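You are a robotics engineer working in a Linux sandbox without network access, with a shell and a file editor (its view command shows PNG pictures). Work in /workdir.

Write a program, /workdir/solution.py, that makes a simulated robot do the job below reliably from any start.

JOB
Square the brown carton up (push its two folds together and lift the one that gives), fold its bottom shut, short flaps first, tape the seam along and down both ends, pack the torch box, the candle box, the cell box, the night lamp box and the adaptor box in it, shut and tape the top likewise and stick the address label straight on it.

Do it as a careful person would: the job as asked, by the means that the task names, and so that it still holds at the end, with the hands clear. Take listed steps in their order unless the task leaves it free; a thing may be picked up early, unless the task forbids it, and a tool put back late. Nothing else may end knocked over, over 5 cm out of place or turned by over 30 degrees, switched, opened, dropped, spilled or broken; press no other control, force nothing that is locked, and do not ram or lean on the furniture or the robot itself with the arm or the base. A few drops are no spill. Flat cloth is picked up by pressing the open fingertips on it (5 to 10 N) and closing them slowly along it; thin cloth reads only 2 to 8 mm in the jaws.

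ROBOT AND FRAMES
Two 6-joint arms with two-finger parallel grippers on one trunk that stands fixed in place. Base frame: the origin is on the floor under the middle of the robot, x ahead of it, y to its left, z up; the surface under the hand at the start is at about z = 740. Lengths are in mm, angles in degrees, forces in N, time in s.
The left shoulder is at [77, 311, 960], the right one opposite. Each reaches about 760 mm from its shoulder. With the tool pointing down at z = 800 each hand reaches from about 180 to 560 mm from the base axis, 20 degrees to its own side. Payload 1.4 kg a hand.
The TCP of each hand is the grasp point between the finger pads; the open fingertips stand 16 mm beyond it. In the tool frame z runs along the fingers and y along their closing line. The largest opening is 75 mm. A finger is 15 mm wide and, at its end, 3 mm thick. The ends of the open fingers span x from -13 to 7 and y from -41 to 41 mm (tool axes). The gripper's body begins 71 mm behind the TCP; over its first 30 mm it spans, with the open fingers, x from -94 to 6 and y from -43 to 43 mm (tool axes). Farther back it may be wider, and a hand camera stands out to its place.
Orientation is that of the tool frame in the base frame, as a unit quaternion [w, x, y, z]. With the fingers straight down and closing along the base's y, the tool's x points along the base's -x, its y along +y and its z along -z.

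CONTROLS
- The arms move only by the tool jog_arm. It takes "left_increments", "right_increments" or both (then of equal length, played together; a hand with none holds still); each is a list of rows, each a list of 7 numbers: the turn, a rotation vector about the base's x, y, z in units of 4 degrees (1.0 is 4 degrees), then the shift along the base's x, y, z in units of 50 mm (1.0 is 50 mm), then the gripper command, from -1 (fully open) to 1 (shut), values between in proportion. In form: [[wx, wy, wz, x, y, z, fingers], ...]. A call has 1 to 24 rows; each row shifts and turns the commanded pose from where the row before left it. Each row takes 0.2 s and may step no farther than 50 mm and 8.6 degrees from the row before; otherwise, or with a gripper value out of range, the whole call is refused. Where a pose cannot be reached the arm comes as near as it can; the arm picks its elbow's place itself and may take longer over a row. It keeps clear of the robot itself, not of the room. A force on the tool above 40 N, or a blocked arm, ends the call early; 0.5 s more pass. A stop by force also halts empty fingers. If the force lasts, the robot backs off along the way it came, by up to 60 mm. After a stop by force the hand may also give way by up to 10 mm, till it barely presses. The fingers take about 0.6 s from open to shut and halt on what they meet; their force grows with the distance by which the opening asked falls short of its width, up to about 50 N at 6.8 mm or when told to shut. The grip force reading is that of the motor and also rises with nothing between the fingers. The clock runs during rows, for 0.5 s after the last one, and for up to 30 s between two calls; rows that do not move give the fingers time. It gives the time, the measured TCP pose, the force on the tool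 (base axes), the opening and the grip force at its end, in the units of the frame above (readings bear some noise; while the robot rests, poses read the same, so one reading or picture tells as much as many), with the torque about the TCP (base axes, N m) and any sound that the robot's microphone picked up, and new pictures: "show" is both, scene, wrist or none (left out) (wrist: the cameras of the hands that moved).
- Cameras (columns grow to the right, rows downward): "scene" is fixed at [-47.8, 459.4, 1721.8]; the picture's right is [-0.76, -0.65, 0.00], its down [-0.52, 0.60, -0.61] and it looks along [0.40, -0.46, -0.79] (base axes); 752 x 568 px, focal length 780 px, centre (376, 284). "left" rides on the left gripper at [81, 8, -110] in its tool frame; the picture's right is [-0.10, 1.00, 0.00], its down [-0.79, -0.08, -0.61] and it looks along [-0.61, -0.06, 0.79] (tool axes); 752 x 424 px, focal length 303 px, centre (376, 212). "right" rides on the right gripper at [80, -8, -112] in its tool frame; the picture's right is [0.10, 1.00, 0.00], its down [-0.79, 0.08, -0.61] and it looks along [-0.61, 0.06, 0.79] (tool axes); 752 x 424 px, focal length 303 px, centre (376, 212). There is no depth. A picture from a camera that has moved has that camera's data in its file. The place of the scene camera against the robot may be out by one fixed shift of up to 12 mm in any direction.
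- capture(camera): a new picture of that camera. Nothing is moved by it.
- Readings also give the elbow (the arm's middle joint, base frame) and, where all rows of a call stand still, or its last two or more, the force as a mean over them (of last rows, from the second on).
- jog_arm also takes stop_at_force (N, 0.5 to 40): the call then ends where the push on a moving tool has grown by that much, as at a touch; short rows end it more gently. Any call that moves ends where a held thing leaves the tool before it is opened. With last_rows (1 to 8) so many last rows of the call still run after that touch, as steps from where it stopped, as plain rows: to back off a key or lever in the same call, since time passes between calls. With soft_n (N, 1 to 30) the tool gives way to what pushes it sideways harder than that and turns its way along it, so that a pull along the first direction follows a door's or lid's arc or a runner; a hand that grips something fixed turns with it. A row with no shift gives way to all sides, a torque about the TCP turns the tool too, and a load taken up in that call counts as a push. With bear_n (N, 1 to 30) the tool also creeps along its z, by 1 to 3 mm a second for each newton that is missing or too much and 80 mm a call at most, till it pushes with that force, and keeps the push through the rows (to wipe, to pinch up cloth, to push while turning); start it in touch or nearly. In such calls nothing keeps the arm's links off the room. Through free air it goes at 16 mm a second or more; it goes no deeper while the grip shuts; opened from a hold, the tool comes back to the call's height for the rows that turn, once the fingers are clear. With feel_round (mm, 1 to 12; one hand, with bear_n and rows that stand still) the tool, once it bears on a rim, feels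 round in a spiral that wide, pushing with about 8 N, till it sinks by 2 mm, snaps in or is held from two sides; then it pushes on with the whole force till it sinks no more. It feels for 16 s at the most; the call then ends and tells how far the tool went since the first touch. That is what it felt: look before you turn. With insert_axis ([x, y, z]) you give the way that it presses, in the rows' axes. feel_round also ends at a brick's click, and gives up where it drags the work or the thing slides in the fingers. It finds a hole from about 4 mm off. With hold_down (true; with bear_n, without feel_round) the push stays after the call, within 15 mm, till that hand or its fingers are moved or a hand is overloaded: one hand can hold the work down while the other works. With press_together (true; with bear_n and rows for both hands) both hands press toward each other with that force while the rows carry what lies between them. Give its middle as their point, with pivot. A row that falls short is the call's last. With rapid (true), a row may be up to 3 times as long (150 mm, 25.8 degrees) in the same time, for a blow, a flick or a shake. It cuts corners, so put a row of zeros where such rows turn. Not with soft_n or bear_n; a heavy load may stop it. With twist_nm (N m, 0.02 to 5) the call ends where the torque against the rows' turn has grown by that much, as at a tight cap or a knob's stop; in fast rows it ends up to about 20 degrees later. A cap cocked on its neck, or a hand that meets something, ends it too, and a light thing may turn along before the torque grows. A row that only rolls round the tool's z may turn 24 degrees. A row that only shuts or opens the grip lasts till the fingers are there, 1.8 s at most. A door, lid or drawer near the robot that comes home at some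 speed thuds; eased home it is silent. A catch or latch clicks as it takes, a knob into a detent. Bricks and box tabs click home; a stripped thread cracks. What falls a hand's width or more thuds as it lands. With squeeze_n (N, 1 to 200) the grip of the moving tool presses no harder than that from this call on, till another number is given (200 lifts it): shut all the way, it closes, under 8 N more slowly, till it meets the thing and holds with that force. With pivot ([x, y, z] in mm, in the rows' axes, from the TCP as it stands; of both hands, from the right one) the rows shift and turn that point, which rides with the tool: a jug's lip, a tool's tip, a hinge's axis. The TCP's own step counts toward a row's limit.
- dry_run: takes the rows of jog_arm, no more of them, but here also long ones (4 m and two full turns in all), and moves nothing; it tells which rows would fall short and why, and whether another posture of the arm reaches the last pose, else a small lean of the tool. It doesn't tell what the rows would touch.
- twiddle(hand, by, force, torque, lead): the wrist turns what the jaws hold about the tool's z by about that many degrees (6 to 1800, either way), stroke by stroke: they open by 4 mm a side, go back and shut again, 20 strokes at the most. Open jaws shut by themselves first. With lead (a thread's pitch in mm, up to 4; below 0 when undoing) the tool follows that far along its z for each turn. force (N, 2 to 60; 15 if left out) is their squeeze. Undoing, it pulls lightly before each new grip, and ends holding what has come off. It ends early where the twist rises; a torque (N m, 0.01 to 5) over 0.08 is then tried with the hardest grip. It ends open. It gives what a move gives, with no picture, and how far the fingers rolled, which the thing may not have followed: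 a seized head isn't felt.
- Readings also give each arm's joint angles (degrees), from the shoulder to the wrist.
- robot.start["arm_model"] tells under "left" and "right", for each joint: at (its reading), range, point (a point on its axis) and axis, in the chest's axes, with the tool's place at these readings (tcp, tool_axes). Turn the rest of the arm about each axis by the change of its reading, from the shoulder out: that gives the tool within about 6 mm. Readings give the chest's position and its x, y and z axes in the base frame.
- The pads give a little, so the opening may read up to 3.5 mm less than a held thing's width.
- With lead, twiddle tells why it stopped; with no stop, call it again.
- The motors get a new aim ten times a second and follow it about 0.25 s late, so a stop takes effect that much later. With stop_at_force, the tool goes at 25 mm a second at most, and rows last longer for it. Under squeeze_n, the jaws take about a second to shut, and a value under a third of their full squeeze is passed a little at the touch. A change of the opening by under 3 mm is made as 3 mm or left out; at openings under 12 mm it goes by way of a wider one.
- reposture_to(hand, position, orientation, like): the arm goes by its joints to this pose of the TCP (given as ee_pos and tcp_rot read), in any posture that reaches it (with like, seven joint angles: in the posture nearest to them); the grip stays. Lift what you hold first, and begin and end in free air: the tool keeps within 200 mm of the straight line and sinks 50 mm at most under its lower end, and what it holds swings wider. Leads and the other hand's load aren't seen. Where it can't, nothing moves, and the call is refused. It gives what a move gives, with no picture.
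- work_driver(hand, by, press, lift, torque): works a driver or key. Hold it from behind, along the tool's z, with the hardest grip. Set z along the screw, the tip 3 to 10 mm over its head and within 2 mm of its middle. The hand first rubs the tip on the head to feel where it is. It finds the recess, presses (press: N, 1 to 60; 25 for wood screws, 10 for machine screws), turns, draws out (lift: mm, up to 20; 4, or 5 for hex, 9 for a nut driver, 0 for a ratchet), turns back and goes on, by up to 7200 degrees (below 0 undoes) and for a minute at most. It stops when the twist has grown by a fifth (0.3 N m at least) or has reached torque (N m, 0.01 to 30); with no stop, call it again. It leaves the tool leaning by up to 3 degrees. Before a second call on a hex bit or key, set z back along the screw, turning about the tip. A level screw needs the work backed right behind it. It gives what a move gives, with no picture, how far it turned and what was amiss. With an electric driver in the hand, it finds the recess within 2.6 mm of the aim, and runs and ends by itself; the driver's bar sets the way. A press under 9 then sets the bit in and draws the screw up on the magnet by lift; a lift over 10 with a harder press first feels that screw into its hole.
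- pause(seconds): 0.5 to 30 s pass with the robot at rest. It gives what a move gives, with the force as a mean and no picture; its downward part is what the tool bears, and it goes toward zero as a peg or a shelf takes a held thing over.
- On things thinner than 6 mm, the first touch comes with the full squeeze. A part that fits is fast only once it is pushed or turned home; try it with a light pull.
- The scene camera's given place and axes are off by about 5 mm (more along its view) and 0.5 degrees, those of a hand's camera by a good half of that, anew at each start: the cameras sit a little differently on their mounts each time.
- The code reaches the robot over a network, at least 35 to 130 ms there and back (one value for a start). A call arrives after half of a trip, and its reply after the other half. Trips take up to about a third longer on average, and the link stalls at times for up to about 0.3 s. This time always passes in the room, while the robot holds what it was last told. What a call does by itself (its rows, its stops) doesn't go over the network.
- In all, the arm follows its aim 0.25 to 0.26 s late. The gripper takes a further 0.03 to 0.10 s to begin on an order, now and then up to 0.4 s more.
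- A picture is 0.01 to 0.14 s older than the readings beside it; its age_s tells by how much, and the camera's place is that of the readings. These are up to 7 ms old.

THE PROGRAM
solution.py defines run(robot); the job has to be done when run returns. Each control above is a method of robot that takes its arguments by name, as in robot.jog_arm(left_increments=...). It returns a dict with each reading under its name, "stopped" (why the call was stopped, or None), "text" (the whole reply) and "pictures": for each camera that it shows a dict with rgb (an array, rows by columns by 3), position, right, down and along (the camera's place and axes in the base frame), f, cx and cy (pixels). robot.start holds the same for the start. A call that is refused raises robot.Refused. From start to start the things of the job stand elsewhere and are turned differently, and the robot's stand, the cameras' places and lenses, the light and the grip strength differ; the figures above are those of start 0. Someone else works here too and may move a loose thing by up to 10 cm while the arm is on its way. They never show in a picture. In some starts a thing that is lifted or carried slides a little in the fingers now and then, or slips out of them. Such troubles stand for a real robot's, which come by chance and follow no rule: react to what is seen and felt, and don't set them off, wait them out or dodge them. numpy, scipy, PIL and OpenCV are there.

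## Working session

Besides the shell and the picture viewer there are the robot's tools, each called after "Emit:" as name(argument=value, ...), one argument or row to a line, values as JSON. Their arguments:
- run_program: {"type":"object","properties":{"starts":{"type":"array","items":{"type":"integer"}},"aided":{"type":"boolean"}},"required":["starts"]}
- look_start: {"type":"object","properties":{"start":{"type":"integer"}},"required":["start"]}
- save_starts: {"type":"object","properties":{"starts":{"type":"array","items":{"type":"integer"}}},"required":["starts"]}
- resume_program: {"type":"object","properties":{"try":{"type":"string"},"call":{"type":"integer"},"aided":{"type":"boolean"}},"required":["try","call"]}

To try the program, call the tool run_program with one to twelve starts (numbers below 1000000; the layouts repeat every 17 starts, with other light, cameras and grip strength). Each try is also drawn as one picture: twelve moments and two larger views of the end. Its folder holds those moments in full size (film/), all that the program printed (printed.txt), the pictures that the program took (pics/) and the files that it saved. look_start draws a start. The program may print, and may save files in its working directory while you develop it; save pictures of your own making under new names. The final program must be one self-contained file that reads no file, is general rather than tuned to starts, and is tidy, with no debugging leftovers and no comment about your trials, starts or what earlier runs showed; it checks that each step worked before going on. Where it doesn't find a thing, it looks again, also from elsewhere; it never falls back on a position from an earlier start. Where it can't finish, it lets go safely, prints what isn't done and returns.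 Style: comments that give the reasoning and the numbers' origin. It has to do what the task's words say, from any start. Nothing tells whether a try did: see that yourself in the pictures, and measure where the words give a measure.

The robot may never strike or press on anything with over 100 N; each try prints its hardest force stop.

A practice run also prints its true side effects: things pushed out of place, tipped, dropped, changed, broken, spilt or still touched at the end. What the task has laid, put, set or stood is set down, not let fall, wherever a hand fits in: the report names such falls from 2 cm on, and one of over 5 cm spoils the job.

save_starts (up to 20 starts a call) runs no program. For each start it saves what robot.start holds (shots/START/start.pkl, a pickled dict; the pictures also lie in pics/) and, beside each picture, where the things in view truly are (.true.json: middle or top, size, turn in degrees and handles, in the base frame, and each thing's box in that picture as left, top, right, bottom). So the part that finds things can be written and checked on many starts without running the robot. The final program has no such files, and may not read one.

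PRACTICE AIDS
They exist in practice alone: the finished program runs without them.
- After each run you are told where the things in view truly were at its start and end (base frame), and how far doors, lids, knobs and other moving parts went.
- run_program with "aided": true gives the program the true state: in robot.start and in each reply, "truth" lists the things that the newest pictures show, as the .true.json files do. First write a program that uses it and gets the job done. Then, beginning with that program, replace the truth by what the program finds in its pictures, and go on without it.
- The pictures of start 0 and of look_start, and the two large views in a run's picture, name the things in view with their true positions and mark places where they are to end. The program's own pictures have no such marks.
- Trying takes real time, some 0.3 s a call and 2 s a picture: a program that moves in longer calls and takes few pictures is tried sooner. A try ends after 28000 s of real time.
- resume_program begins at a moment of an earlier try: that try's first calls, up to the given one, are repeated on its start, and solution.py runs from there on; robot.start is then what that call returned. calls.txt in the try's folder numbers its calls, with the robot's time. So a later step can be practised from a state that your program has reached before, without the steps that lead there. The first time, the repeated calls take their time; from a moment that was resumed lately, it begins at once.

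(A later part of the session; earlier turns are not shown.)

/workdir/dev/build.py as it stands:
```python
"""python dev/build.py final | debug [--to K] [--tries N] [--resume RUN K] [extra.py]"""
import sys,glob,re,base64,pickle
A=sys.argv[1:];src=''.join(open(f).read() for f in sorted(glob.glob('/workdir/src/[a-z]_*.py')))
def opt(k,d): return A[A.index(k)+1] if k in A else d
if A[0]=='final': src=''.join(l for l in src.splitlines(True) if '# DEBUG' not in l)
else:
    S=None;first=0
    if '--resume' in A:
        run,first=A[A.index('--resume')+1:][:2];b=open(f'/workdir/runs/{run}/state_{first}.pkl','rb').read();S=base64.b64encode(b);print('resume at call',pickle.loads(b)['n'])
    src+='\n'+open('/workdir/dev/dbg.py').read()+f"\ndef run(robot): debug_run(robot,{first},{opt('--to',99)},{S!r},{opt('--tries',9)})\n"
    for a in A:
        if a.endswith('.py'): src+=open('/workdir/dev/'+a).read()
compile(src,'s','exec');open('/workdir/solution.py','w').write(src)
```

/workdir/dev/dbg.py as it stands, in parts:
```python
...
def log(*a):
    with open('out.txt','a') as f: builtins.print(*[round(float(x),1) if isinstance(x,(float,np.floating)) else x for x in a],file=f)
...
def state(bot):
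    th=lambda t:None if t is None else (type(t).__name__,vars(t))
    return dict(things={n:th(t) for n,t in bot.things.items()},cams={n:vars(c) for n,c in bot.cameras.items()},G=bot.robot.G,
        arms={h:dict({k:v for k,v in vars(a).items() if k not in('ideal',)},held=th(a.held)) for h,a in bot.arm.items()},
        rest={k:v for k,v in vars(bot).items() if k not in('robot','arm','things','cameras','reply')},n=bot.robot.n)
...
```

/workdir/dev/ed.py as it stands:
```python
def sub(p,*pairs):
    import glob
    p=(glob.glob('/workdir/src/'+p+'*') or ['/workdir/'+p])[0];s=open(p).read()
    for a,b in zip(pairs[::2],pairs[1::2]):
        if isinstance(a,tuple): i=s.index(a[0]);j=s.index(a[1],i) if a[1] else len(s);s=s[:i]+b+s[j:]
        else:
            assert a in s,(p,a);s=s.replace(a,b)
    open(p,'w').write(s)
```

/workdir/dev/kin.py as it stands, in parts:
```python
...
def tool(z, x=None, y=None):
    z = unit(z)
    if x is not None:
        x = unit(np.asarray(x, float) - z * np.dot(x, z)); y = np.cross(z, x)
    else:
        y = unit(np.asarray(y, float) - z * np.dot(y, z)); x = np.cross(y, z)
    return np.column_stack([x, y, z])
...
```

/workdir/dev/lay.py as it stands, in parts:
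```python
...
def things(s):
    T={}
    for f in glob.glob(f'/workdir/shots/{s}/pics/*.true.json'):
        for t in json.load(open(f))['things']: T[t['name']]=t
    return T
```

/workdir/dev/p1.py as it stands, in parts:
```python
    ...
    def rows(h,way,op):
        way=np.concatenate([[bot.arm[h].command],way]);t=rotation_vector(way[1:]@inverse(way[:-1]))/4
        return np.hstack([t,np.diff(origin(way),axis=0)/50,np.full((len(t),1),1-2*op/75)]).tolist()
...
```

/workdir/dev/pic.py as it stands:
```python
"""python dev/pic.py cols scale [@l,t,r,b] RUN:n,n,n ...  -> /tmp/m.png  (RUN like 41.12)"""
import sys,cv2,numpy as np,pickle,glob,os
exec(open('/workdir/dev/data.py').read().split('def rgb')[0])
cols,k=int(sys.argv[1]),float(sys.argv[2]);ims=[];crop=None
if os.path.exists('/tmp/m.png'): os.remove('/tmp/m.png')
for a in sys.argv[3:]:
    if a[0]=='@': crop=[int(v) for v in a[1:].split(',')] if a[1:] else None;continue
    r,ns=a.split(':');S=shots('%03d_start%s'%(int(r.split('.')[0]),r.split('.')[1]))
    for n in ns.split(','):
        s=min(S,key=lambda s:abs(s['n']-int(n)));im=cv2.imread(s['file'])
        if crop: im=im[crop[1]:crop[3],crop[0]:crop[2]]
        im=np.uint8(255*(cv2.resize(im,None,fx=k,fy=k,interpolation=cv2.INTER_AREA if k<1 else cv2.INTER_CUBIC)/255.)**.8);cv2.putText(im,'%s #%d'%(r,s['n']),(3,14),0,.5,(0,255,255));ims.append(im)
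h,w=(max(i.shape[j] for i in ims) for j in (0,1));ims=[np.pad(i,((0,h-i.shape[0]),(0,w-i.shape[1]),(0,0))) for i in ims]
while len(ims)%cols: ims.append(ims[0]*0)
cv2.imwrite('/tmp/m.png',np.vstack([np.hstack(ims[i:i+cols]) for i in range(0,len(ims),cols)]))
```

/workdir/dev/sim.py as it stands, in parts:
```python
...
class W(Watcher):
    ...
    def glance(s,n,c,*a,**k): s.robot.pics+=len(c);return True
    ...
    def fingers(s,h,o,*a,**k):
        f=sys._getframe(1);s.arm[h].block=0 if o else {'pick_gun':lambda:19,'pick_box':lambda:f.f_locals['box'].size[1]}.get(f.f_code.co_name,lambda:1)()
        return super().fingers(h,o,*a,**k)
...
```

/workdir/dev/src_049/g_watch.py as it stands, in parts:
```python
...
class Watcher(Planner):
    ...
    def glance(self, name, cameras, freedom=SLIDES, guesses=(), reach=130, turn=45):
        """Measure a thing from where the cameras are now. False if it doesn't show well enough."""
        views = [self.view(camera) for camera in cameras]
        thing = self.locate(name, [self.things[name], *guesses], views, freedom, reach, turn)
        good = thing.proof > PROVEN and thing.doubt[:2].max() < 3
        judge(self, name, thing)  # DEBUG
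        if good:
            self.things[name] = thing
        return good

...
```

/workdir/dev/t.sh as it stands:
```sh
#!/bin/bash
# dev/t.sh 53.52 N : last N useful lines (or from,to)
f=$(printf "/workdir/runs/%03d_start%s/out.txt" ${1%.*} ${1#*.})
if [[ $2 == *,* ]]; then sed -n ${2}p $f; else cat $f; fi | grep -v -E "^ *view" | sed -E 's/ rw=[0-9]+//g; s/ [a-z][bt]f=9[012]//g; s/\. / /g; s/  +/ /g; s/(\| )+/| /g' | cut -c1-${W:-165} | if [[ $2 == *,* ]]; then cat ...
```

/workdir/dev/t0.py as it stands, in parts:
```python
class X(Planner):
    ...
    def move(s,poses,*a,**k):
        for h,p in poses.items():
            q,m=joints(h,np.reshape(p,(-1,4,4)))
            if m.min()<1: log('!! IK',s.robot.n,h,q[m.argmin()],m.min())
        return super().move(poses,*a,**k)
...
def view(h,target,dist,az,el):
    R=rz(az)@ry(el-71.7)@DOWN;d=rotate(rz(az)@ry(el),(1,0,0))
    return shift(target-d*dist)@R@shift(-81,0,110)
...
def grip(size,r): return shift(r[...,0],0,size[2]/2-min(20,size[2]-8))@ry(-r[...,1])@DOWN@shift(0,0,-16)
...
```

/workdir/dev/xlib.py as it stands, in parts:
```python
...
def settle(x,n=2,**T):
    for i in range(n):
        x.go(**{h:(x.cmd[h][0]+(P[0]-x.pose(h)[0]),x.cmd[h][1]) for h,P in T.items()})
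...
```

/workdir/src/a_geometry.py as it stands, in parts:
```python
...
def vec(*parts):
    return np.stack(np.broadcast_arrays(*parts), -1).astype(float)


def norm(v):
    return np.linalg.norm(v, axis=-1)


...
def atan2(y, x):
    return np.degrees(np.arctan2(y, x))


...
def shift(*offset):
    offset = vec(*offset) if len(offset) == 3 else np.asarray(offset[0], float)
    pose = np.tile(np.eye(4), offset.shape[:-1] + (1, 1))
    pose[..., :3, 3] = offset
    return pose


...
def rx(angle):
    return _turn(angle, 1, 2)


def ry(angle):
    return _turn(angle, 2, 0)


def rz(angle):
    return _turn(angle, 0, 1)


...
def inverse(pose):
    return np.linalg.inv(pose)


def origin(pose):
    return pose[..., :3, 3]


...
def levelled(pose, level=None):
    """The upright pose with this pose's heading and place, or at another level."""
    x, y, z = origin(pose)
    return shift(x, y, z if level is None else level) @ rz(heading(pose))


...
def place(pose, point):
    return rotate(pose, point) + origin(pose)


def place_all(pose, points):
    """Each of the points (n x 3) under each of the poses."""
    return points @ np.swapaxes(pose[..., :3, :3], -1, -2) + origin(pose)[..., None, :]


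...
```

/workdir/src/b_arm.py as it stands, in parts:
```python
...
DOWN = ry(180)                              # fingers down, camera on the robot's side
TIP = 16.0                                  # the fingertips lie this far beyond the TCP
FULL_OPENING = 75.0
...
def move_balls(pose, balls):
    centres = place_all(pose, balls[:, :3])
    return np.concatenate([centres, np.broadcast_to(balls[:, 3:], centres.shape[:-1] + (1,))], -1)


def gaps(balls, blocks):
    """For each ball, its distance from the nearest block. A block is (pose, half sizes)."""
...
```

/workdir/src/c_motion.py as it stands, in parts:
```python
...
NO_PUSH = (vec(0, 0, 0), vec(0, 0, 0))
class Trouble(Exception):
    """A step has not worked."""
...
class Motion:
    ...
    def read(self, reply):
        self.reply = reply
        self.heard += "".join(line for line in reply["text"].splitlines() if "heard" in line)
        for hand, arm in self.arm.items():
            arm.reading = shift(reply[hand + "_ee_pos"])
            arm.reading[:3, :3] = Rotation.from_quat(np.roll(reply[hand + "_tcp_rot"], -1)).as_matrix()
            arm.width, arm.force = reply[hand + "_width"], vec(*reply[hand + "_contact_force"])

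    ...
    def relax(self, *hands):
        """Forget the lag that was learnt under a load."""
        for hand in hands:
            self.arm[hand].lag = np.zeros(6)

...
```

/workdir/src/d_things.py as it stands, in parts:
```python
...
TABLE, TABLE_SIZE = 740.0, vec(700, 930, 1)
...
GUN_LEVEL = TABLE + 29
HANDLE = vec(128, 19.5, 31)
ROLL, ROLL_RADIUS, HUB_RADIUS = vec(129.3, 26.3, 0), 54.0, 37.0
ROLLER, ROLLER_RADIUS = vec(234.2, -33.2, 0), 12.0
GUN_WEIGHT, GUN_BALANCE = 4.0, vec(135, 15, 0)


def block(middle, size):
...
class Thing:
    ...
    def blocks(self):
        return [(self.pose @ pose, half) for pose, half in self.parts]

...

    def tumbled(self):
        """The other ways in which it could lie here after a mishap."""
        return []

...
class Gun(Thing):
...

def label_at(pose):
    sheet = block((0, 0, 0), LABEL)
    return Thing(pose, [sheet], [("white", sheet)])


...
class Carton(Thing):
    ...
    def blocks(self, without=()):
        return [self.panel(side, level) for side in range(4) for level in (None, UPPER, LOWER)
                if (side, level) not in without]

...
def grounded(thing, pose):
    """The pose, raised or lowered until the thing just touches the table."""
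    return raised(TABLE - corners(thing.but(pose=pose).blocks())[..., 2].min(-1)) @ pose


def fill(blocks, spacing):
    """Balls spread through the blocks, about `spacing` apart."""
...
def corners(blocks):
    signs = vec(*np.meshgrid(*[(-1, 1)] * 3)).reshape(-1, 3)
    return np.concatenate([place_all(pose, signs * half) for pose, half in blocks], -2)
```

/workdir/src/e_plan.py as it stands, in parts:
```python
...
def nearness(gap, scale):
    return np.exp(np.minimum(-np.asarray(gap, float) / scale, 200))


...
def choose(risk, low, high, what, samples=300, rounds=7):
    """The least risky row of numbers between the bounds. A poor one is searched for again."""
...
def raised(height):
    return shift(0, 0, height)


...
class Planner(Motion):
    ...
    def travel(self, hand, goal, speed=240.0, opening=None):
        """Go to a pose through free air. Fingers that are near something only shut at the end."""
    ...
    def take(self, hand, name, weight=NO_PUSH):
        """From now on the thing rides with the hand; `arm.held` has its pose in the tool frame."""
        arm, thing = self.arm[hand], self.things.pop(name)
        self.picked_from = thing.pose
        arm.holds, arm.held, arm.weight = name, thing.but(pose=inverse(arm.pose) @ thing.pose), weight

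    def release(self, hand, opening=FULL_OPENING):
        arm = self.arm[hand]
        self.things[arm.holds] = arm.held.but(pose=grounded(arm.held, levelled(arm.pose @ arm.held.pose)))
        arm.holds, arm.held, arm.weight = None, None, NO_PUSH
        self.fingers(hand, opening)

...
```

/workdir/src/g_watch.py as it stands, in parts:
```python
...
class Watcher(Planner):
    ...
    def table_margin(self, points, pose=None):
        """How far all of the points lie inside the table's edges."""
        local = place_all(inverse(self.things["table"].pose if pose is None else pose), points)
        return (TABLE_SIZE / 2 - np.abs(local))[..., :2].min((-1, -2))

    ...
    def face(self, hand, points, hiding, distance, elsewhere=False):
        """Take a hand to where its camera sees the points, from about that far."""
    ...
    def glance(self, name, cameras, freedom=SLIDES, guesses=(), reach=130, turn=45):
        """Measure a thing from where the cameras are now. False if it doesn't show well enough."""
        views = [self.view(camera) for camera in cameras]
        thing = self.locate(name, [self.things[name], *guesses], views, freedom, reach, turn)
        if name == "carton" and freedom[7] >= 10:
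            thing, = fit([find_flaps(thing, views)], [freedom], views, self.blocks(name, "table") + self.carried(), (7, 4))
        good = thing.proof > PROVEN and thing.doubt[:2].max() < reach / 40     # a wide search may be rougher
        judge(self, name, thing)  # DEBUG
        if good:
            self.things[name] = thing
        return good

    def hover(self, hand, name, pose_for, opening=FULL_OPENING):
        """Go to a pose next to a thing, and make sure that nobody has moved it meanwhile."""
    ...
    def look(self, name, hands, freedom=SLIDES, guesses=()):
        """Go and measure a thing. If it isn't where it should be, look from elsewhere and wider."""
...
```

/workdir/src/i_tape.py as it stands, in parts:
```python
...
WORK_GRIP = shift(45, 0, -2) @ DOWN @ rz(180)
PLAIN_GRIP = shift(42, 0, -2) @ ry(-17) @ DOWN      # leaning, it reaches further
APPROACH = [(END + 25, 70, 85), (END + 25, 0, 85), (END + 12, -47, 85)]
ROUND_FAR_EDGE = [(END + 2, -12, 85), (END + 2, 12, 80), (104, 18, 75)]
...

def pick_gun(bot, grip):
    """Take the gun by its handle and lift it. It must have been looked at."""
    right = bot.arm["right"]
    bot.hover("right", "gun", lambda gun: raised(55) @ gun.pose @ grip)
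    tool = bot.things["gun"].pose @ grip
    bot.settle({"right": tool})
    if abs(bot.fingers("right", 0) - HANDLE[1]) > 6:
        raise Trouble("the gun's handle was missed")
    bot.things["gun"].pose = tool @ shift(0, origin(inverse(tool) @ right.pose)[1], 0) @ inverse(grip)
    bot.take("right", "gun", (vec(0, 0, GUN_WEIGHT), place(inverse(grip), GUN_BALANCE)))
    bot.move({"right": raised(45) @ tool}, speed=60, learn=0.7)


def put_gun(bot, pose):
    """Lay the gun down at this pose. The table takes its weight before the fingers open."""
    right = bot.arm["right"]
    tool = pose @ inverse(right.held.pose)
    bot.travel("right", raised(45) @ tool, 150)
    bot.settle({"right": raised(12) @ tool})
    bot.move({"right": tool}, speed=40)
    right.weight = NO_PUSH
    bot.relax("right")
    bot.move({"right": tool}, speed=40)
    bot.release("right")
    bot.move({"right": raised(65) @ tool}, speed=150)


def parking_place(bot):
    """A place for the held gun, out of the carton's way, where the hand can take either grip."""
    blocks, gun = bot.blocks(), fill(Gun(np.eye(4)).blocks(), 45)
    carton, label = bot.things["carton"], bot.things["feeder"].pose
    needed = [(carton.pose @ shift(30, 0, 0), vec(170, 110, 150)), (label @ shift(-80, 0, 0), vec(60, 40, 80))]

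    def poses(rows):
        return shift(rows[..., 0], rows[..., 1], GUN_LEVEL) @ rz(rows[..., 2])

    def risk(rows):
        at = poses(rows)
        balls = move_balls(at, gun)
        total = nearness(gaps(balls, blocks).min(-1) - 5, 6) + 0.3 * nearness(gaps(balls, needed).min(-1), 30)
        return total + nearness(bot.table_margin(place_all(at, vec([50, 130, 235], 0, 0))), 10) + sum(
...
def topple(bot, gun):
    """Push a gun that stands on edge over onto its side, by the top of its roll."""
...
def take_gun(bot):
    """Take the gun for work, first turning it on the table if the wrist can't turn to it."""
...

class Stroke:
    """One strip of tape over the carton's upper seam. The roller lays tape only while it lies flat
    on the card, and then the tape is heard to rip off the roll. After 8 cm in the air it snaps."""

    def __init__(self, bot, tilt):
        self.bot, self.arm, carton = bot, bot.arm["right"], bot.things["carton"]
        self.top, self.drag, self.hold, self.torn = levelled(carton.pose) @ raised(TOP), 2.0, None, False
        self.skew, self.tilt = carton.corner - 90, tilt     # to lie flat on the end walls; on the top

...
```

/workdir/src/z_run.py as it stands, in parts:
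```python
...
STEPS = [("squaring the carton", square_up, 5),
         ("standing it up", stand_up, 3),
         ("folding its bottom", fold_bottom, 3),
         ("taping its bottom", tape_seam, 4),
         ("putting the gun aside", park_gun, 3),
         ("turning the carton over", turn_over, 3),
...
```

```bash
cd /workdir && export OMP_NUM_THREADS=1 OPENBLAS_NUM_THREADS=1 && cat > dev/x55.py <<'E'

def shots_of(bot,n=3):
    gun=bot.things['gun'];pts=np.random.default_rng(0).permutation(corners(gun.blocks()))[:24]
    for i in range(n):
        bot.face('right',pts,bot.blocks('gun','table'),330+40*i,elsewhere=i>0);bot.view('right');bot.view('scene');log('shot',bot.robot.n,bot.robot.T.get('red tape gun'))
def experiment(bot,attempt):
    take_gun(bot);right=bot.arm['right'];gun=right.held;blocks=bot.blocks();balls=fill(Gun(np.eye(4)).blocks(),45)
    def st(rows): return grounded(gun,shift(rows[...,0],rows[...,1],0)@rz(rows[...,2])@rx(-90)@rz(45))
    def risk(rows):
        at=st(rows);return sum(nearness(gaps(move_balls(at@shift(0,0,z),balls),blocks).min(-1),10) for z in (-70,0,70))+bot.risk({'right':at@inverse(gun.pose)},75,blocks)+bot.risk({'right':at@inverse(gun.pose)@raised(-65)},75,blocks)+nearness(bot.table_margin(place_all(at,vec(130,0,(-130,130)))),10)
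    pose=st(choose(risk,(240,-640,-180),(600,-100,180),'stand the gun',900));tool=pose@inverse(gun.pose)
    bot.travel("right", raised(45) @ tool, 150);bot.settle({"right": raised(12) @ tool});bot.move({"right": tool}, speed=40);right.weight = NO_PUSH;bot.relax("right");bot.move({"right": tool}, speed=40);bot.release("right");bot.move({"right": tool@raised(-65)}, speed=100)
    bot.things['gun']=Gun(pose);log('stance',pose.round(2).tolist());shots_of(bot,4);pickle.dump(state(bot),open('state_20.pkl','wb'))
    g=bot.things['gun'];g.pose=g.pose@np.diag([1,-1,-1,1.])@shift(0,-2*ROLL[1],0);topple(bot,g);shots_of(bot,4)
STEPS[:]=[('x',experiment,1)]
E
python - <<'E'
exec(open('/workdir/dev/ed.py').read())
sub('g_','thing.doubt[:2].max() < reach / 40     # a wide search may be rougher','thing.doubt[:2].max() < 3')
E
python dev/build.py debug x55.py
```

```text
(no output)
```

Emit:
run_program(
  starts=[31],
  aided=true,
)

```text
start 31: the program ran to its end; ended at 156 s after 106 calls; force stops 0; side effects: none; picture: runs/055_start31/film.png
truly, at the start (base frame, mm): brown carton middle [402.0, -146.0, 742.0], turned -76.0 degrees; torch box middle [368.0, 253.0, 759.0], turned -65.0 degrees; brown carton inside top [359.0, -157.0, 818.0], turned -76.0 degrees; candle box middle [340.0, 99.0, 755.0], turned -108.0 degrees; cell box middle [467.0, 59.0, 752.0], turned 74.0 degrees; night lamp box middle [583.0, 125.0, 760.0], turned -64.0 degrees; adaptor box middle [621.0, -159.0, 760.0], turned 144.0 degrees; address label middle [704.0, -354.0, 815.0], turned -98.0 degrees; brown carton back bottom flap middle [352.0, -313.0, 751.0], turned to 0.0 degrees (shut 90.0, open 0.0); brown carton front bottom flap middle [316.0, -168.0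, 742.0], turned to 0.0 degrees (shut 90.0, open 0.0); brown carton left bottom flap middle [311.0, -133.0, 748.0], turned to 0.0 degrees (shut 90.0, open 0.0); leaking battery middle [425.0, 380.0, 771.0], turned -90.0 degrees; brown carton right bottom flap middle [364.0, -346.0, 744.0], turned to -0.0 degrees (shut 90.0, open 0.0); brown carton back wall middle [438.0, -292.0, 751.0], turned to 178.0 degrees (shut 90.0, open 0.0); brown carton left wall middle [393.0, -112.0, 748.0], turned to 2.0 degrees (shut 90.0, open 0.0); lantern hood middle [505.0, 530.0, 874.0], turned -90.0 degrees
truly, at the end (base frame, mm): brown carton middle [402.0, -146.0, 742.0], turned -76.0 degrees; torch box middle [368.0, 253.0, 759.0], turned -65.0 degrees; brown carton inside top [359.0, -157.0, 818.0], turned -76.0 degrees; candle box middle [340.0, 99.0, 755.0], turned -108.0 degrees; cell box middle [467.0, 59.0, 752.0], turned 74.0 degrees; night lamp box middle [583.0, 125.0, 760.0], turned -64.0 degrees; adaptor box middle [621.0, -159.0, 760.0], turned 144.0 degrees; address label middle [704.0, -354.0, 815.0], turned -98.0 degrees; lantern hood middle [505.0, 530.0, 874.0], turned -90.0 degrees; leaking battery middle [425.0, 380.0, 771.0], turned -90.0 degrees; brown carton back bottom flap middle [352.0, -313.0, 751.0], turned to 0.0 degrees (shut 90.0, open 0.0); brown carton right bottom flap middle [364.0, -346.0, 744.0], turned to -0.0 degrees (shut 90.0, open 0.0); lantern globe middle [505.0, 530.0, 834.0], turned -90.0 degrees; brown carton back wall middle [438.0, -292.0, 751.0], turned to 178.0 degrees (shut 90.0, open 0.0); brown carton right wall middle [447.0, -326.0, 744.0], turned to 2.0 degrees (shut 90.0, open 0.0); reflector middle [505.0, 530.0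, 820.0], turned -90.0 degrees
truly, parts that move: brown carton back bottom flap turns from 90 (shut) to 0 (open) degrees: 0 at the start, 0 to 0 on the way, 0 at the end; brown carton front bottom flap turns from 90 (shut) to 0 (open) degrees: 0 at the start, 0 to 0 on the way, 0 at the end; brown carton left bottom flap turns from 90 (shut) to 0 (open) degrees: 0 at the start, 0 to 0 on the way, 0 at the end; brown carton right bottom flap turns from 90 (shut) to 0 (open) degrees: -0 at the start, -0 to -0 on the way, -0 at the end; brown carton back wall turns from 90 (shut) to 0 (open) degrees: 178 at the start, 178 to 178 on the way, 178 at the end; brown carton left wall turns from 90 (shut) to 0 (open) degrees: 2 at the start, 2 to 2 on the way, 2 at the end; brown carton right wall turns from 90 (shut) to 0 (open) degrees: 2 at the start, 2 to 2 on the way, 2 at the end; brown carton back top flap turns from 90 (shut) to 0 (open) degrees: 0 at the start, 0 to 0 on the way, 0 at the end
```

```bash
cd /workdir; W=260 dev/t.sh 55.31 24; python dev/pic.py 4 0.53 55.31:$(grep -o "^shot [0-9]*" runs/055_start31/out.txt | awk '{printf "%d,%d,",$2-1,$2}' | sed 's/,$//')
```

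```text
 see #43 torch box 0.95 [368 257 759.] -64.9 err [-0 1 0.] -0.2 tilt 0
 see #43 candle box 0.99 [340 103 755.] 72.7 err [-1 1 0.] 0.4 tilt 0
 see #43 cell box 0.91 [469 63 752.] 74.2 err [1 1 0.] -0.1 tilt 0
 see #43 night lamp box 0.97 [584 130 760.] -63.3 err [0 1 0.] 0.4 tilt 0
 see #43 adaptor box 0.91 [ 624 -154 760.] -35.9 err [0 1 0.] -0.2 tilt 0
== 0 x call 43 t=61 cpu=12
 see #46 gun 0.97 [ 400 -549 769.] 1.0 err [-2 -2 -0.] -0.2 tilt 0
 see #49 gun 0.95 [ 400 -548 769.] 1.3 err [-1 -1 -0.] 0.0 tilt 0
 plan lay the gun down [ 436.1 -625.1 41.9] risk 0.05
 see #63 gun 0.85 [ 435 -624 768.] 41.8 err [-4 -2 -1.] -0.5 tilt 0
 plan stand the gun [ 561.3 -632.2 96.4] risk 0.04
stance [[-0.08, 0.08, -0.99, 561.35], [0.7, -0.7, -0.11, -632.16], [-0.71, -0.71, 0.0, 913.24], [0.0, 0.0, 0.0, 1.0]]
shot 80 {'name': 'red tape gun', 'centre': [547.0, -570.0, 827.0], 'size': [307.0, 125.0, 58.0], 'yaw': 96.0, 'tilt': 90, 'foot_top_z': [671.0, 983.0], 'handles': [[552.0, -619.0, 908.0]]}
shot 83 {'name': 'red tape gun', 'centre': [547.0, -570.0, 827.0], 'size': [307.0, 125.0, 58.0], 'yaw': 96.0, 'tilt': 90, 'foot_top_z': [671.0, 983.0], 'handles': [[552.0, -619.0, 908.0]]}
shot 86 {'name': 'red tape gun', 'centre': [547.0, -570.0, 827.0], 'size': [307.0, 125.0, 58.0], 'yaw': 96.0, 'tilt': 90, 'foot_top_z': [671.0, 983.0], 'handles': [[552.0, -619.0, 908.0]]}
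shot 89 {'name': 'red tape gun', 'centre': [547.0, -570.0, 827.0], 'size': [307.0, 125.0, 58.0], 'yaw': 96.0, 'tilt': 90, 'foot_top_z': [671.0, 983.0], 'handles': [[552.0, -619.0, 908.0]]}
 plan push the gun over [ 40 -12.1 -124.7] risk 0.01
shot 95 {'name': 'red tape gun', 'centre': [477.0, -595.0, 827.0], 'size': [307.0, 125.0, 58.0], 'yaw': 121.0, 'tilt': 90, 'foot_top_z': [671.0, 983.0], 'handles': [[502.0, -637.0, 908.0]]}
shot 98 {'name': 'red tape gun', 'centre': [477.0, -595.0, 827.0], 'size': [307.0, 125.0, 58.0], 'yaw': 121.0, 'tilt': 90, 'foot_top_z': [671.0, 983.0], 'handles': [[502.0, -637.0, 908.0]]}
shot 101 {'name': 'red tape gun', 'centre': [477.0, -595.0, 827.0], 'size': [307.0, 125.0, 58.0], 'yaw': 121.0, 'tilt': 90, 'foot_top_z': [671.0, 983.0], 'handles': [[502.0, -637.0, 908.0]]}
shot 104 {'name': 'red tape gun', 'centre': [477.0, -595.0, 827.0], 'size': [307.0, 125.0, 58.0], 'yaw': 121.0, 'tilt': 90, 'foot_top_z': [671.0, 983.0], 'handles': [[502.0, -637.0, 908.0]]}
== end call 104 t=153 cpu=18
 #106 [402, -146, 742] yaw -76.0 tilt 0 lw=2
END all done
```

View /tmp/m.png

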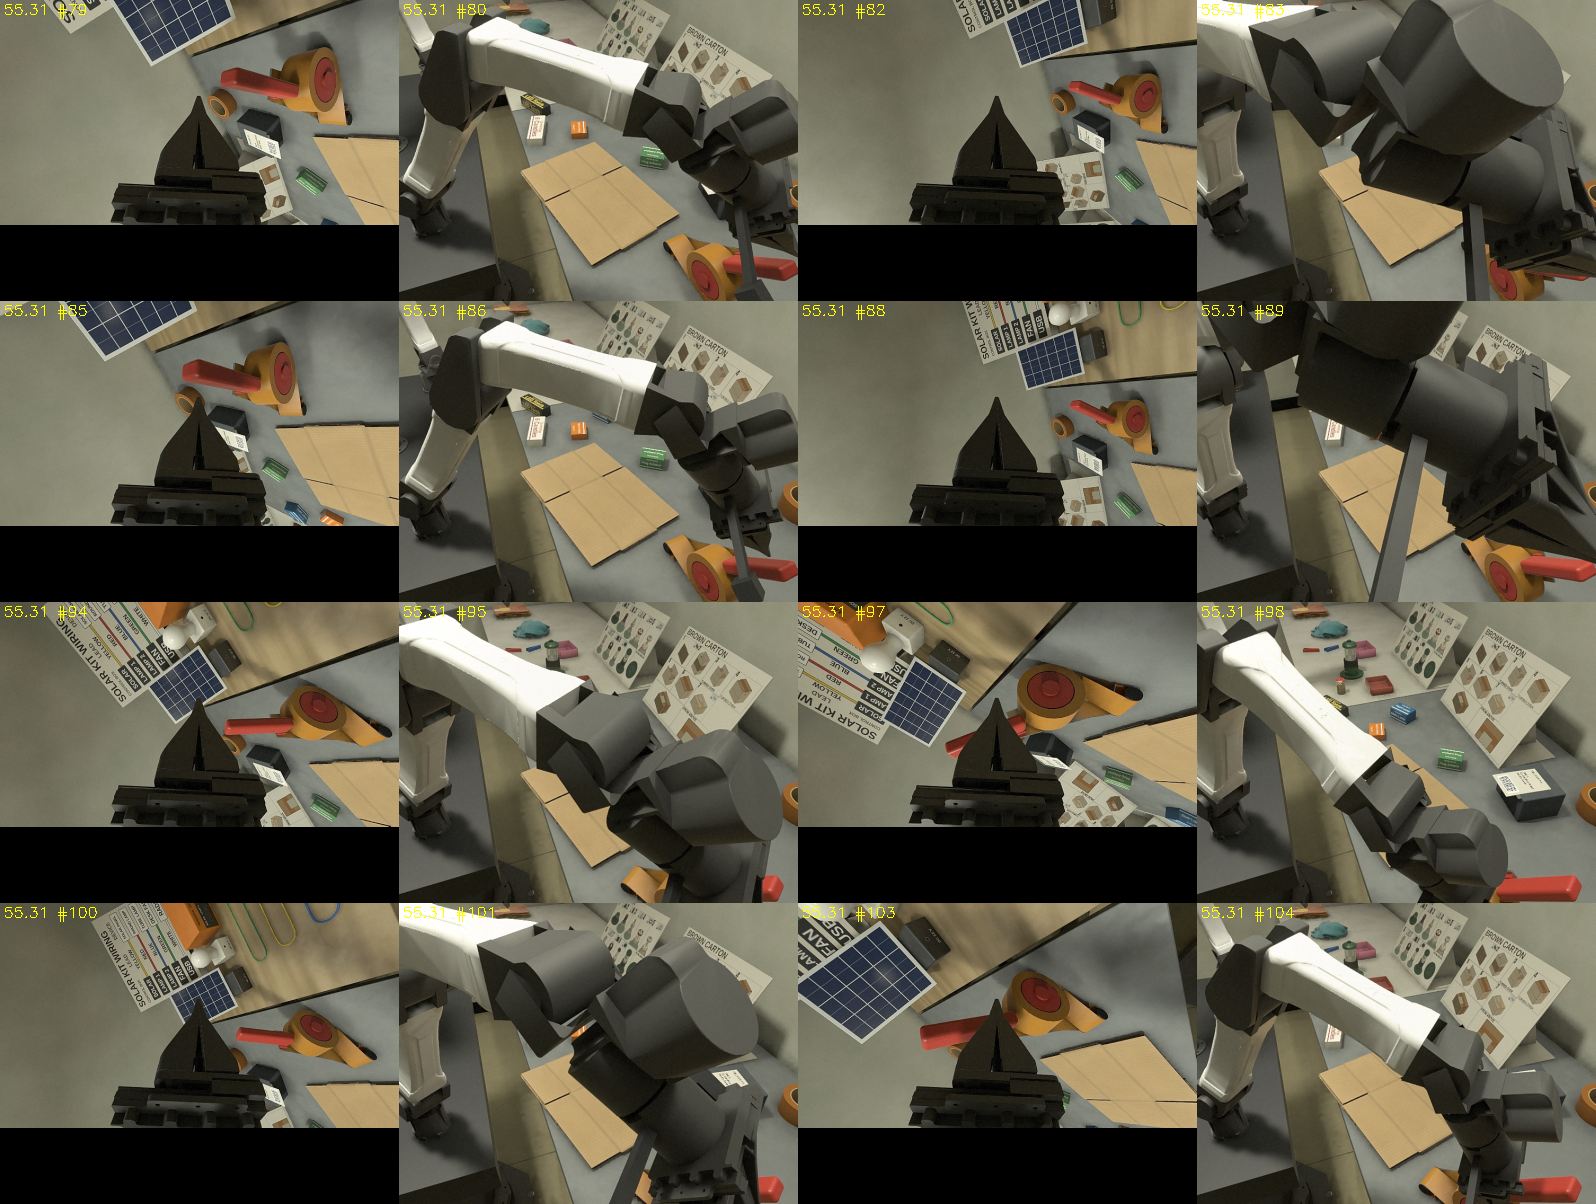

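```bash
cd /workdir && export OMP_NUM_THREADS=1 OPENBLAS_NUM_THREADS=1 && cp -r src dev/src_055 && python - <<'E'
exec(open('/workdir/dev/ed.py').read())
sub('d_','''GUN_WEIGHT, GUN_BALANCE = 4.0, vec(135, 15, 0)
''','''GUN_WEIGHT, GUN_BALANCE = 4.0, vec(135, 15, 0)
ON_NOSE = rx(-90) @ rz(45)      # standing on roll and roller, with the handle in the air
''',('''    def tumbled(self):
        """It can also stand''','def label_at'),'''    def lie(self):
        """By how much the handle's upper side is turned from the right one: 0, 90, 180 or 270."""
        return 90 * (round(atan2(-self.pose[2, 1], self.pose[2, 2]) / 90) % 4)

    def tumbled(self):
        """It can lie on either side, or stand on any two of handle, roll and roller."""
        turns = np.eye(4), rx(180), rx(90) @ rz(7), rx(-90) @ rz(-21.5), ON_NOSE
        return [Gun(grounded(self, levelled(self.pose) @ turn)) for turn in turns]


''')
sub('i_',('def pick_gun','class Stroke'),'''def pick_gun(bot, grip):
    """Take the gun by its handle and lift it. It must have been looked at."""
    right = bot.arm["right"]
    bot.hover("right", "gun", lambda gun: gun.pose @ grip @ raised(-55))
    tool = bot.things["gun"].pose @ grip
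    bot.settle({"right": tool})
    if abs(bot.fingers("right", 0) - np.abs(grip[:3, 1]) @ HANDLE) > 6:
        raise Trouble("the gun's handle was missed")
    bot.things["gun"].pose = tool @ shift(0, origin(inverse(tool) @ right.pose)[1], 0) @ inverse(grip)
    bot.take("right", "gun", (vec(0, 0, GUN_WEIGHT), place(inverse(grip), GUN_BALANCE)))
    if bot.gun_home is None:
        bot.gun_home = bot.picked_from
    bot.move({"right": raised(45) @ tool}, speed=60, learn=0.7)


def put_gun(bot, pose):
    """Lay the gun down at this pose. The table takes its weight before the fingers open."""
    right = bot.arm["right"]
    tool = pose @ inverse(right.held.pose)
    bot.travel("right", raised(45) @ tool, 150)
    bot.settle({"right": raised(12) @ tool})
    bot.move({"right": tool}, speed=40)
    right.weight = NO_PUSH
    bot.relax("right")
    bot.move({"right": tool}, speed=40)
    bot.release("right")
    bot.move({"right": tool @ raised(-65)}, speed=150)
    bot.things["gun"] = Gun(pose if pose[2, 2] < 0.5 else levelled(pose, GUN_LEVEL))


def lying_at(rows):
    return shift(rows[..., 0], rows[..., 1], GUN_LEVEL) @ rz(rows[..., 2])


def parking_risk(bot, at, grips=(PLAIN_GRIP, WORK_GRIP)):
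    """The gun is to lie out of the carton's way, where the hand can take these grips."""
    blocks, balls = bot.blocks("gun"), move_balls(at, fill(Gun(np.eye(4)).blocks(), 45))
    carton, label = bot.things["carton"], bot.things["feeder"].pose
    needed = [(levelled(carton.pose) @ shift(30, 0, 0), vec(170, 110, 150)), (label @ shift(-80, 0, 0), vec(60, 40, 80))]
    total = nearness(gaps(balls, blocks).min(-1) - 5, 6) + 0.3 * nearness(gaps(balls, needed).min(-1), 30)
    total = total + nearness(bot.table_margin(place_all(at, vec([50, 130, 235], 0, 0))), 10)
    return total + sum(bot.risk({"right": at @ grip}, FULL_OPENING, blocks, alone=True) for grip in grips)


def move_gun(bot, goal=None):
    """Carry the gun to the goal or to a parking place. A row is the hand's place along the handle,
    its lean and which way round it is; then that parking place.

    A fall can leave the gun on its wrong side, from where it is stood on its nose; or on edge, from
    where it is laid down so far aslant that it sinks onto its right side."""
    gun = bot.things["gun"]
    blocks, lie = bot.blocks("gun"), gun.lie()
    turn = {0: np.eye(4), 90: rx(-40), 180: ON_NOSE, 270: rx(40)}[lie]
    turn = globals().get("TURN", turn)  # DEBUG

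    def grips(rows):
        spot = shift(rows[..., 0], 0, 0) @ rx(lie)
        height = np.maximum(-2, TABLE + TIP + 3 - origin(gun.pose @ spot)[..., 2])
        return spot @ raised(height) @ ry(-rows[..., 1]) @ DOWN @ rz(180 * (rows[..., 2] > 0))

    def goals(rows):
        return grounded(gun, lying_at(rows[..., 3:]) @ turn) if goal is None else goal

    def risk(rows):
        total = 0.05 * (((rows[:, :2] - (42, 17)) / (15, 30)) ** 2).sum(-1)
        for at, obstacles in ((gun.pose, blocks + gun.blocks()[1:]), (goals(rows), blocks)):
            total = total + sum(0.7 * bot.risk({"right": at @ grips(rows) @ raised(out)}, FULL_OPENING, obstacles, alone=True)
                                for out in (0, -55))
        if goal is None:
            total = total + parking_risk(bot, lying_at(rows[:, 3:]), () if lie else (PLAIN_GRIP, WORK_GRIP))
        return total

    row = choose(risk, (0, -20, -1, *PARKING[0]), (25 if lie else 42, 60, 1, *PARKING[1]), "move the gun", 1200, 9)
    pick_gun(bot, grips(row))
    put_gun(bot, goals(row))


def find_gun(bot, fit_for):
    """Look at the gun, and move it until it lies on its side at a pose that is `fit_for` use."""
    for _ in range(4):
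        gun = bot.look("gun", ["right"])
        if gun.lie() == 0 and fit_for(gun.pose):
            return
        move_gun(bot)
    raise Trouble("the gun can't be laid ready")


def take_gun(bot):
    find_gun(bot, lambda pose: bot.risk({"right": pose @ WORK_GRIP}, FULL_OPENING, bot.blocks("gun")) < 1.5)
    pick_gun(bot, WORK_GRIP)


def park_gun(bot, attempt):
    if bot.arm["right"].held:
        put_gun(bot, lying_at(choose(lambda rows: parking_risk(bot, lying_at(rows)), *PARKING, "lay the gun down", 900)))
    else:
        find_gun(bot, lambda pose: parking_risk(bot, pose, ()) < 0.5)


def return_gun(bot, attempt):
    find_gun(bot, lambda pose: bot.risk({"right": pose @ PLAIN_GRIP}, FULL_OPENING, bot.blocks("gun")) < 1.5)
    move_gun(bot, bot.gun_home)
    bot.glance("gun", ["right", "scene"])
    if norm(place(bot.things["gun"].pose, ROLL) - place(bot.gun_home, ROLL)) > 20:
        raise Trouble("the gun is not back in its place")


''','''APPROACH = [''','''PARKING = (240, -640, -140), (520, -150, 120)       # bounds on the gun's place and heading
APPROACH = [''')
E
cat > dev/x55.py <<'E'

def shots_of(bot,n=3):
    gun=bot.things['gun'];pts=np.random.default_rng(0).permutation(corners(gun.blocks()))[:24]
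    for i in range(n):
        bot.face('right',pts,bot.blocks('gun','table'),330+40*i,elsewhere=i>0);bot.view('right');bot.view('scene');log('shot',bot.robot.n,bot.robot.T.get('red tape gun'))
def experiment(bot,attempt):
    global TURN
    bot.look('gun',['right']);log('lie',bot.things['gun'].lie())
    TURN=rx(180)@rx(40 if bot.things['gun'].lie()==90 else -40);move_gun(bot);del TURN
    g=bot.things['gun'];bot.things['gun']=Gun(grounded(g,levelled(g.pose)@rx(180)));log(bot.things['gun'].pose.round(2).tolist());shots_of(bot,4)
STEPS[:]=[('x',experiment,1)]*21
E
python dev/build.py debug --resume 055_start31 20 x55.py; sed -n '/^def levelled/,/^def /p' src/a_geometry.py; (python dev/sim.py 1,16 --to 6) 2>&1 | cut -c1-200; grep -h "gun" /tmp/sim_1.txt /tmp/sim_16.txt | cut -c1-160
```

```text
resume at call 89
def levelled(pose, level=None):
    """The upright pose with this pose's heading and place, or at another level."""
    x, y, z = origin(pose)
    return shift(x, y, z if level is None else level) @ rz(heading(pose))


def rotate(pose, v):
16 2 folding its bottom: a flap jams sim 125s calls 67 pics 24 cpu 19s 
     fold the flaps  risk 1.73 (palm:2 | | | | | | risk0.05:0 | | | | risk2:2)
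1 2 folding its bottom: a flap jams sim 236s calls 129 pics 41 cpu 74s 
     square up  risk 0.89 (| | | |) 
     stand the carton  risk 1.16 (risk10:11 | | | | | | | |) 
     reach the candle box  risk 1.17 (risk10:14 risk8:7 | | | | | risk10:11 | risk10:11) 
     reach the cell box  risk 1.14 (risk8:11 | | | | | risk10:5 | risk10:8) 
     reach the night lamp box  risk 1.32 (risk8:4 | | | | | finger:2 risk10:13 | risk10:11) 
     reach the adaptor box  risk 1.63 (risk10:3 | | | | | risk10:0 |) 
     stand the carton  risk 0.87 (risk10:11 | | | | | | | |) 
     stand the carton  risk 0.87 (risk10:10 | | | | | | | |) 
     stand the carton  risk 0.88 (risk10:11 | | | | | | | |) 
     stand the carton  risk 0.89 (risk10:10 | | | | | | | |) 
     stand the carton  risk 0.88 (risk10:10 | | | | | | | |) 
     fold the flaps  risk 2.04 (palm:-0 | | | | | | risk0.05:0 | | | | risk2:2)
```

```bash
cd /workdir && sed -n '/^class Pusher/,$p' src/h_carton.py; tail -8 /tmp/sim_16.txt | cut -c1-200
```

```text
class Pusher:
    """A hand that folds one flap to the angle `last`. Its fingers straddle the flap and the outer
    one pushes with its pad: on the slippery back of a finger, the tube would slide and fold flat.
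    Above the flap they shut, and roll so that the palm fits between the other flaps. A row is the
    hand's lean, tilt and roll, each at first and at last, and its place along the flap. A first
    roll below 0 means the other finger."""

    def __init__(self, hand, carton, side, last, row):
        self.hand, self.carton, self.side, self.last, self.row = hand, carton, side, last, row
        self.angle, self.force = carton.flaps[UPPER, side], 4.0

    def flap(self, angle):
        return self.carton.flap(self.side, UPPER, angle)

    def opening(self, angle):
        return 34 * (angle <= 60)

    def touch(self, angle, out=0):
        row, flap, share = self.row, self.flap(angle), max(angle, 0) / self.last
        lean, tilt = (row[..., i] + (row[..., i + 1] - row[..., i]) * share for i in (0, 2))
        finger = np.sign(row[..., 4])
        roll = 78 * finger + row[..., 4] + row[..., 5] * np.interp(angle, (60, min(self.last, 115)), (0, 1))
        attitude = self.carton.wall(self.side) @ ry(lean) @ rx(tilt) @ rz(roll) @ DOWN
        # Near the flap's edge the push is light; later the tips keep further from slipping off it.
        lever = np.interp(angle, (0, 50, 80, 150), (62, 60, 54, 48))
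        pose, spot = touching(attitude, place(flap, vec(CARD + out, row[..., 6], lever)), -flap[:3, 0])
        inward = vec(0, finger * self.opening(angle) / 2, 0)
        return pose @ shift(inward), spot - inward

    def over(self):
        return raised(30) @ self.touch(self.angle, 12)[0]


def plan_pushers(bot, carton, sides, lasts, places=(0, 0)):
    """A pusher for each hand, for two opposite flaps."""
    others, folding = bot.blocks("carton"), [(side, UPPER) for side in sides]

    def pushers(rows):
        return [Pusher(hand, carton, *job) for hand, *job in zip(HANDS, sides, lasts, np.split(rows, 2, -1))]

    def risk(rows):
        both = pushers(rows)
        total = 0.03 * ((rows / ((40, 90, 20, 40, 90, 120, 900) * 2)) ** 2).sum(-1)
        total = total + sum(0.2 * nearness(bot.arm[p.hand].joints(p.over())[0][:, 2] - STRETCHED, 4) for p in both)
        for stage in (-90, 60, 74, 105, 180)[:4 + (max(lasts) > 105)]:
            angles = np.clip(stage, [p.angle for p in both], lasts)
            now, openings = carton.folded(sides, angles), {p.hand: p.opening(a) for p, a in zip(both, angles)}
            tools = {p.hand: p.touch(angle, 12 * (stage < 0))[0] for p, angle in zip(both, angles)}
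            pushes = {p.hand: (-6 * now.flap(p.side)[:3, 0], vec(0, 0, TIP)) for p in both if stage > 0}
            total = total + bot.risk(tools, openings, others + now.blocks(folding), [now.panel(*f) for f in folding],
                                     pushes=pushes)
            for p in both:      # only the very tips are to touch, and the inner one not at all
                tool, flap = tools[p.hand], now.flap(p.side)
                fingers = hand_balls(openings[p.hand])[:FINGER_COUNT]
                shanks = move_balls(tool, fingers[fingers[:, 2] < -10])
                total = total + nearness(gaps(shanks, [now.panel(p.side, UPPER)]).min(-1), 2)
                if not openings[p.hand]:
                    total = total + nearness(-tool[..., :3, 2] @ flap[:3, 0] - 0.1, 0.05)
                if stage == 74:     # the inner finger comes in over the flap's edge
                    total = total + nearness(np.sign(p.row[:, 4]) * (tool[..., :3, 1] @ flap[:3, 0]) + 0.05, 0.05)
        return total

    low, high = ([value for at in places for value in (*bounds, at + play)]
                 for bounds, play in (((-5, -25, -40, -40, -24, -100), -3), ((28, 50, 40, 40, 24, 100), 3)))
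    return pushers(choose(risk, low, high, "fold the flaps", 900, 14))


def meet_flaps(bot, pushers):
    for p in pushers:
        bot.travel(p.hand, p.over(), opening=p.opening(p.angle))
    if len(pushers) == 2:
        bot.confirm_carton()
    bot.move({p.hand: p.touch(p.angle, 12)[0] for p in pushers}, learn=0.9)
    bot.settle({p.hand: p.touch(p.angle, 2)[0] for p in pushers}, 2.5)


def push_flaps(bot, pushers, angles, weight=2.0, holder=None):
    """Fold in steps, pushing harder where a flap trails. While the push is still level, a little
    `weight` on the flaps keeps the light carton from sliding. A `holder` takes half of that push."""
    for angle in [a for a in angles if a > min(p.angle for p in pushers)]:
        poses, pushes, down = {}, {}, np.interp(angle, (20, 50), (weight, 0))
        for p in pushers:
            p.angle = max(angle, p.angle)
            bot.arm[p.hand].opening = p.opening(p.angle)
            poses[p.hand], spot = p.touch(p.angle)
            pushes[p.hand] = rotate(p.flap(p.angle), (-p.force, 0, -down)), spot
        if holder:
            poses[holder.hand], spot = holder.touch(holder.angle)
            pushes[holder.hand] = holder.force * DOWNWARD - pushes[pushers[0].hand][0] * (0.5, 0.5, 0), spot
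        bot.move(poses, pushes, 60)
        for p in pushers:
            astray = rotate(inverse(p.flap(p.angle)), place(bot.arm[p.hand].pose - poses[p.hand], pushes[p.hand][1]))
            p.behind = astray  # DEBUG
            bot.things["carton"].flaps[UPPER, p.side] = p.angle - astray[0]     # a millimetre makes a degree
            if norm(astray) > 26 or angle > 80 and bot.arm[p.hand].width > 0.5:
                raise Trouble("a flap jams")
            # A hand gives by 0.3 N a mm. Deep in the carton it truly trails more than it reads.
            p.force = np.clip(p.force + 0.3 * astray[0], 3.8 if angle > 140 else 2, HARDEST_PUSH)
        log("   ", angle, *[a for p in pushers for a in (p.hand[0], p.behind.round(), p.force)]); 30 < angle < 65 and peek(bot)  # DEBUG
    peek(bot)  # DEBUG


def hold_flap(bot, pusher, force):
    """Bear down on a shut flap, which also holds the carton still."""
    pusher.angle, pusher.force = pusher.last + 1, force
    for share in (0.5, 1):
        bot.press(pusher.hand, pusher.touch(pusher.angle), share * force)


def leave_flaps(bot, pushers, rest):
    """Let the flaps spring back against the fingertips, and lift these off."""
    bot.move({p.hand: [p.touch((p.last + rest) / 2, 3)[0], p.touch(rest, 3)[0], raised(15) @ p.touch(rest, 15)[0] @ raised(-20)]
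              for p in pushers}, speed=100)
    bot.things["carton"].flaps[UPPER, [p.side for p in pushers]] = rest


def shut_last_flap(bot, left, right):
    """The left flap, held down, keeps both short ones out of the right one's way."""
    push_flaps(bot, [right], LONG_STEPS + (SHUT,), 0.5, left)
    bot.wait(6)
    leave_flaps(bot, [left, right], KEPT * SHUT)
    if bot.look("carton", HANDS, carton_freedom(3, 15)).flaps[UPPER].min() < 38:
        raise Trouble("a flap sprang open again")


def fold_bottom(bot, attempt):
    """The empty tube slides easily, so opposite flaps are begun at once and the pushes cancel."""
    carton = back_to_work(bot, attempt)
    if carton.flaps[UPPER, [LEFT, RIGHT]].max() < 30:
        short = plan_pushers(bot, carton, (NEAR, FAR), (OVERFOLD, OVERFOLD))
        bot.rest("right")
        meet_flaps(bot, short)
        push_flaps(bot, short, SHORT_STEPS + (OVERFOLD, OVERFOLD + 4 * attempt))
        bot.wait(8 + 5 * attempt)
        leave_flaps(bot, short, KEPT * OVERFOLD)
        carton = bot.look("carton", HANDS, carton_freedom(flaps=15))
        if carton.flaps[UPPER, [NEAR, FAR]].min() < 80:
            raise Trouble("a flap sprang open again")
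    left, right = long = plan_pushers(bot, carton, (LEFT, RIGHT), (SHUT, SHUT))
    bot.rest("right")
    meet_flaps(bot, long)
    if left.angle < 30:
        push_flaps(bot, long, LONG_STEPS[:4])
    right.force = 2.5 * (right.angle > 30)
    push_flaps(bot, [left], LONG_STEPS, holder=right)
    hold_flap(bot, left, 20)
    right.force = 6.0
    shut_last_flap(bot, left, right)


def make_way(bot, holder, left):
    """Swing the hand that holds a short flap out of the left flap's way, about its fingertips.
    The right flap may be brushed aside by it."""
    carton = bot.things["carton"].folded([RIGHT], -12)
    swept = [carton.folded([LEFT], angle).panel(LEFT, UPPER) for angle in np.linspace(15, SHUT, 7)]
    balls = hand_balls(0)
    balls[:, 3] += 0.2 * np.minimum(TIP - balls[:, 2], 90)      # for a true lean that is 10 degrees off

    def swung(by):
        return Pusher("right", holder.carton, holder.side, holder.last, holder.row + by @ np.eye(7)[1:6:2])

    def risk(by):
        held = {"right": swung(by).touch(holder.last)[0]}
        total = nearness(gaps(move_balls(held["right"], balls), swept).min(-1), 4) + 0.1 * norm(by / 30) ** 2
        total = total + bot.risk(held, 0, bot.blocks("carton") + [carton.panel(RIGHT, UPPER)], alone=True)
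        return total + sum(bot.risk({"left": tool, **held}, {"left": 34, "right": 0}, [], margin=4)
                           for tool in [left.over()] + [left.touch(angle)[0] for angle in (30, 60, SHUT)]) / 2

    holder.row = swung(choose(risk, (-20, -10, -40), (20, 25, 40), "make way for the flap")).row
    hold_flap(bot, holder, holder.force)


def fold_top(bot, attempt):
    """The boxes lie under the far flap, so it can't be creased hard enough to stay down. The right
    hand holds it until the left long flap lies on it."""
    if not attempt:
        bot.look("carton", HANDS, carton_freedom(3, 15))
    carton, far = back_to_work(bot, attempt), None
    left, right = plan_pushers(bot, carton.folded((NEAR, FAR), 90), (LEFT, RIGHT), (SHUT, SHUT), (-12, 10))
    bot.rest("right")
    if left.angle < 30:
        close, far = short = plan_pushers(bot, carton, (NEAR, FAR), (OVERFOLD, 98), (20, -24))
        meet_flaps(bot, short)
        push_flaps(bot, short, SHORT_STEPS[:6], 1)
        hold_flap(bot, far, 25)
        push_flaps(bot, [close], SHORT_STEPS + (OVERFOLD, OVERFOLD + 4 * attempt), holder=far)
        bot.wait(8 + 5 * attempt)
        leave_flaps(bot, [close], KEPT * OVERFOLD)
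        make_way(bot, far, left)
    meet_flaps(bot, [left])
    push_flaps(bot, [left], LONG_STEPS, 0.5, far)
    hold_flap(bot, left, 22)
    if far:
        leave_flaps(bot, [far], 86)
    meet_flaps(bot, [right])
    shut_last_flap(bot, left, right)


== 2 folding its bottom t=108 cpu=10
  plan fold the flaps [ 28.   14.7   6.4 -10.2  23.9  97.4   0.1  12.2  16.2  40.   19.4   0.3  37.   -2.8] risk 1.73
     why palm:2 | | | | | | risk0.05:0 | | | | risk2:2
    6 l [0. 0. 0.] 4.0 r [-0.  0.  0.] 4.0
    20 l [ 0.  0. -0.] 4.0 r [-0. -0. -0.] 4.0
    40 l [ 0. -0.  0.] 4.0 r [-0.  0. -0.] 4.0
    60 l [0. 0. 0.] 4.0 r [ 0. -0.  0.] 4.0
    80 l [-0.  0.  0.] 4.0 r [ 0. -0. -0.] 4.0
```

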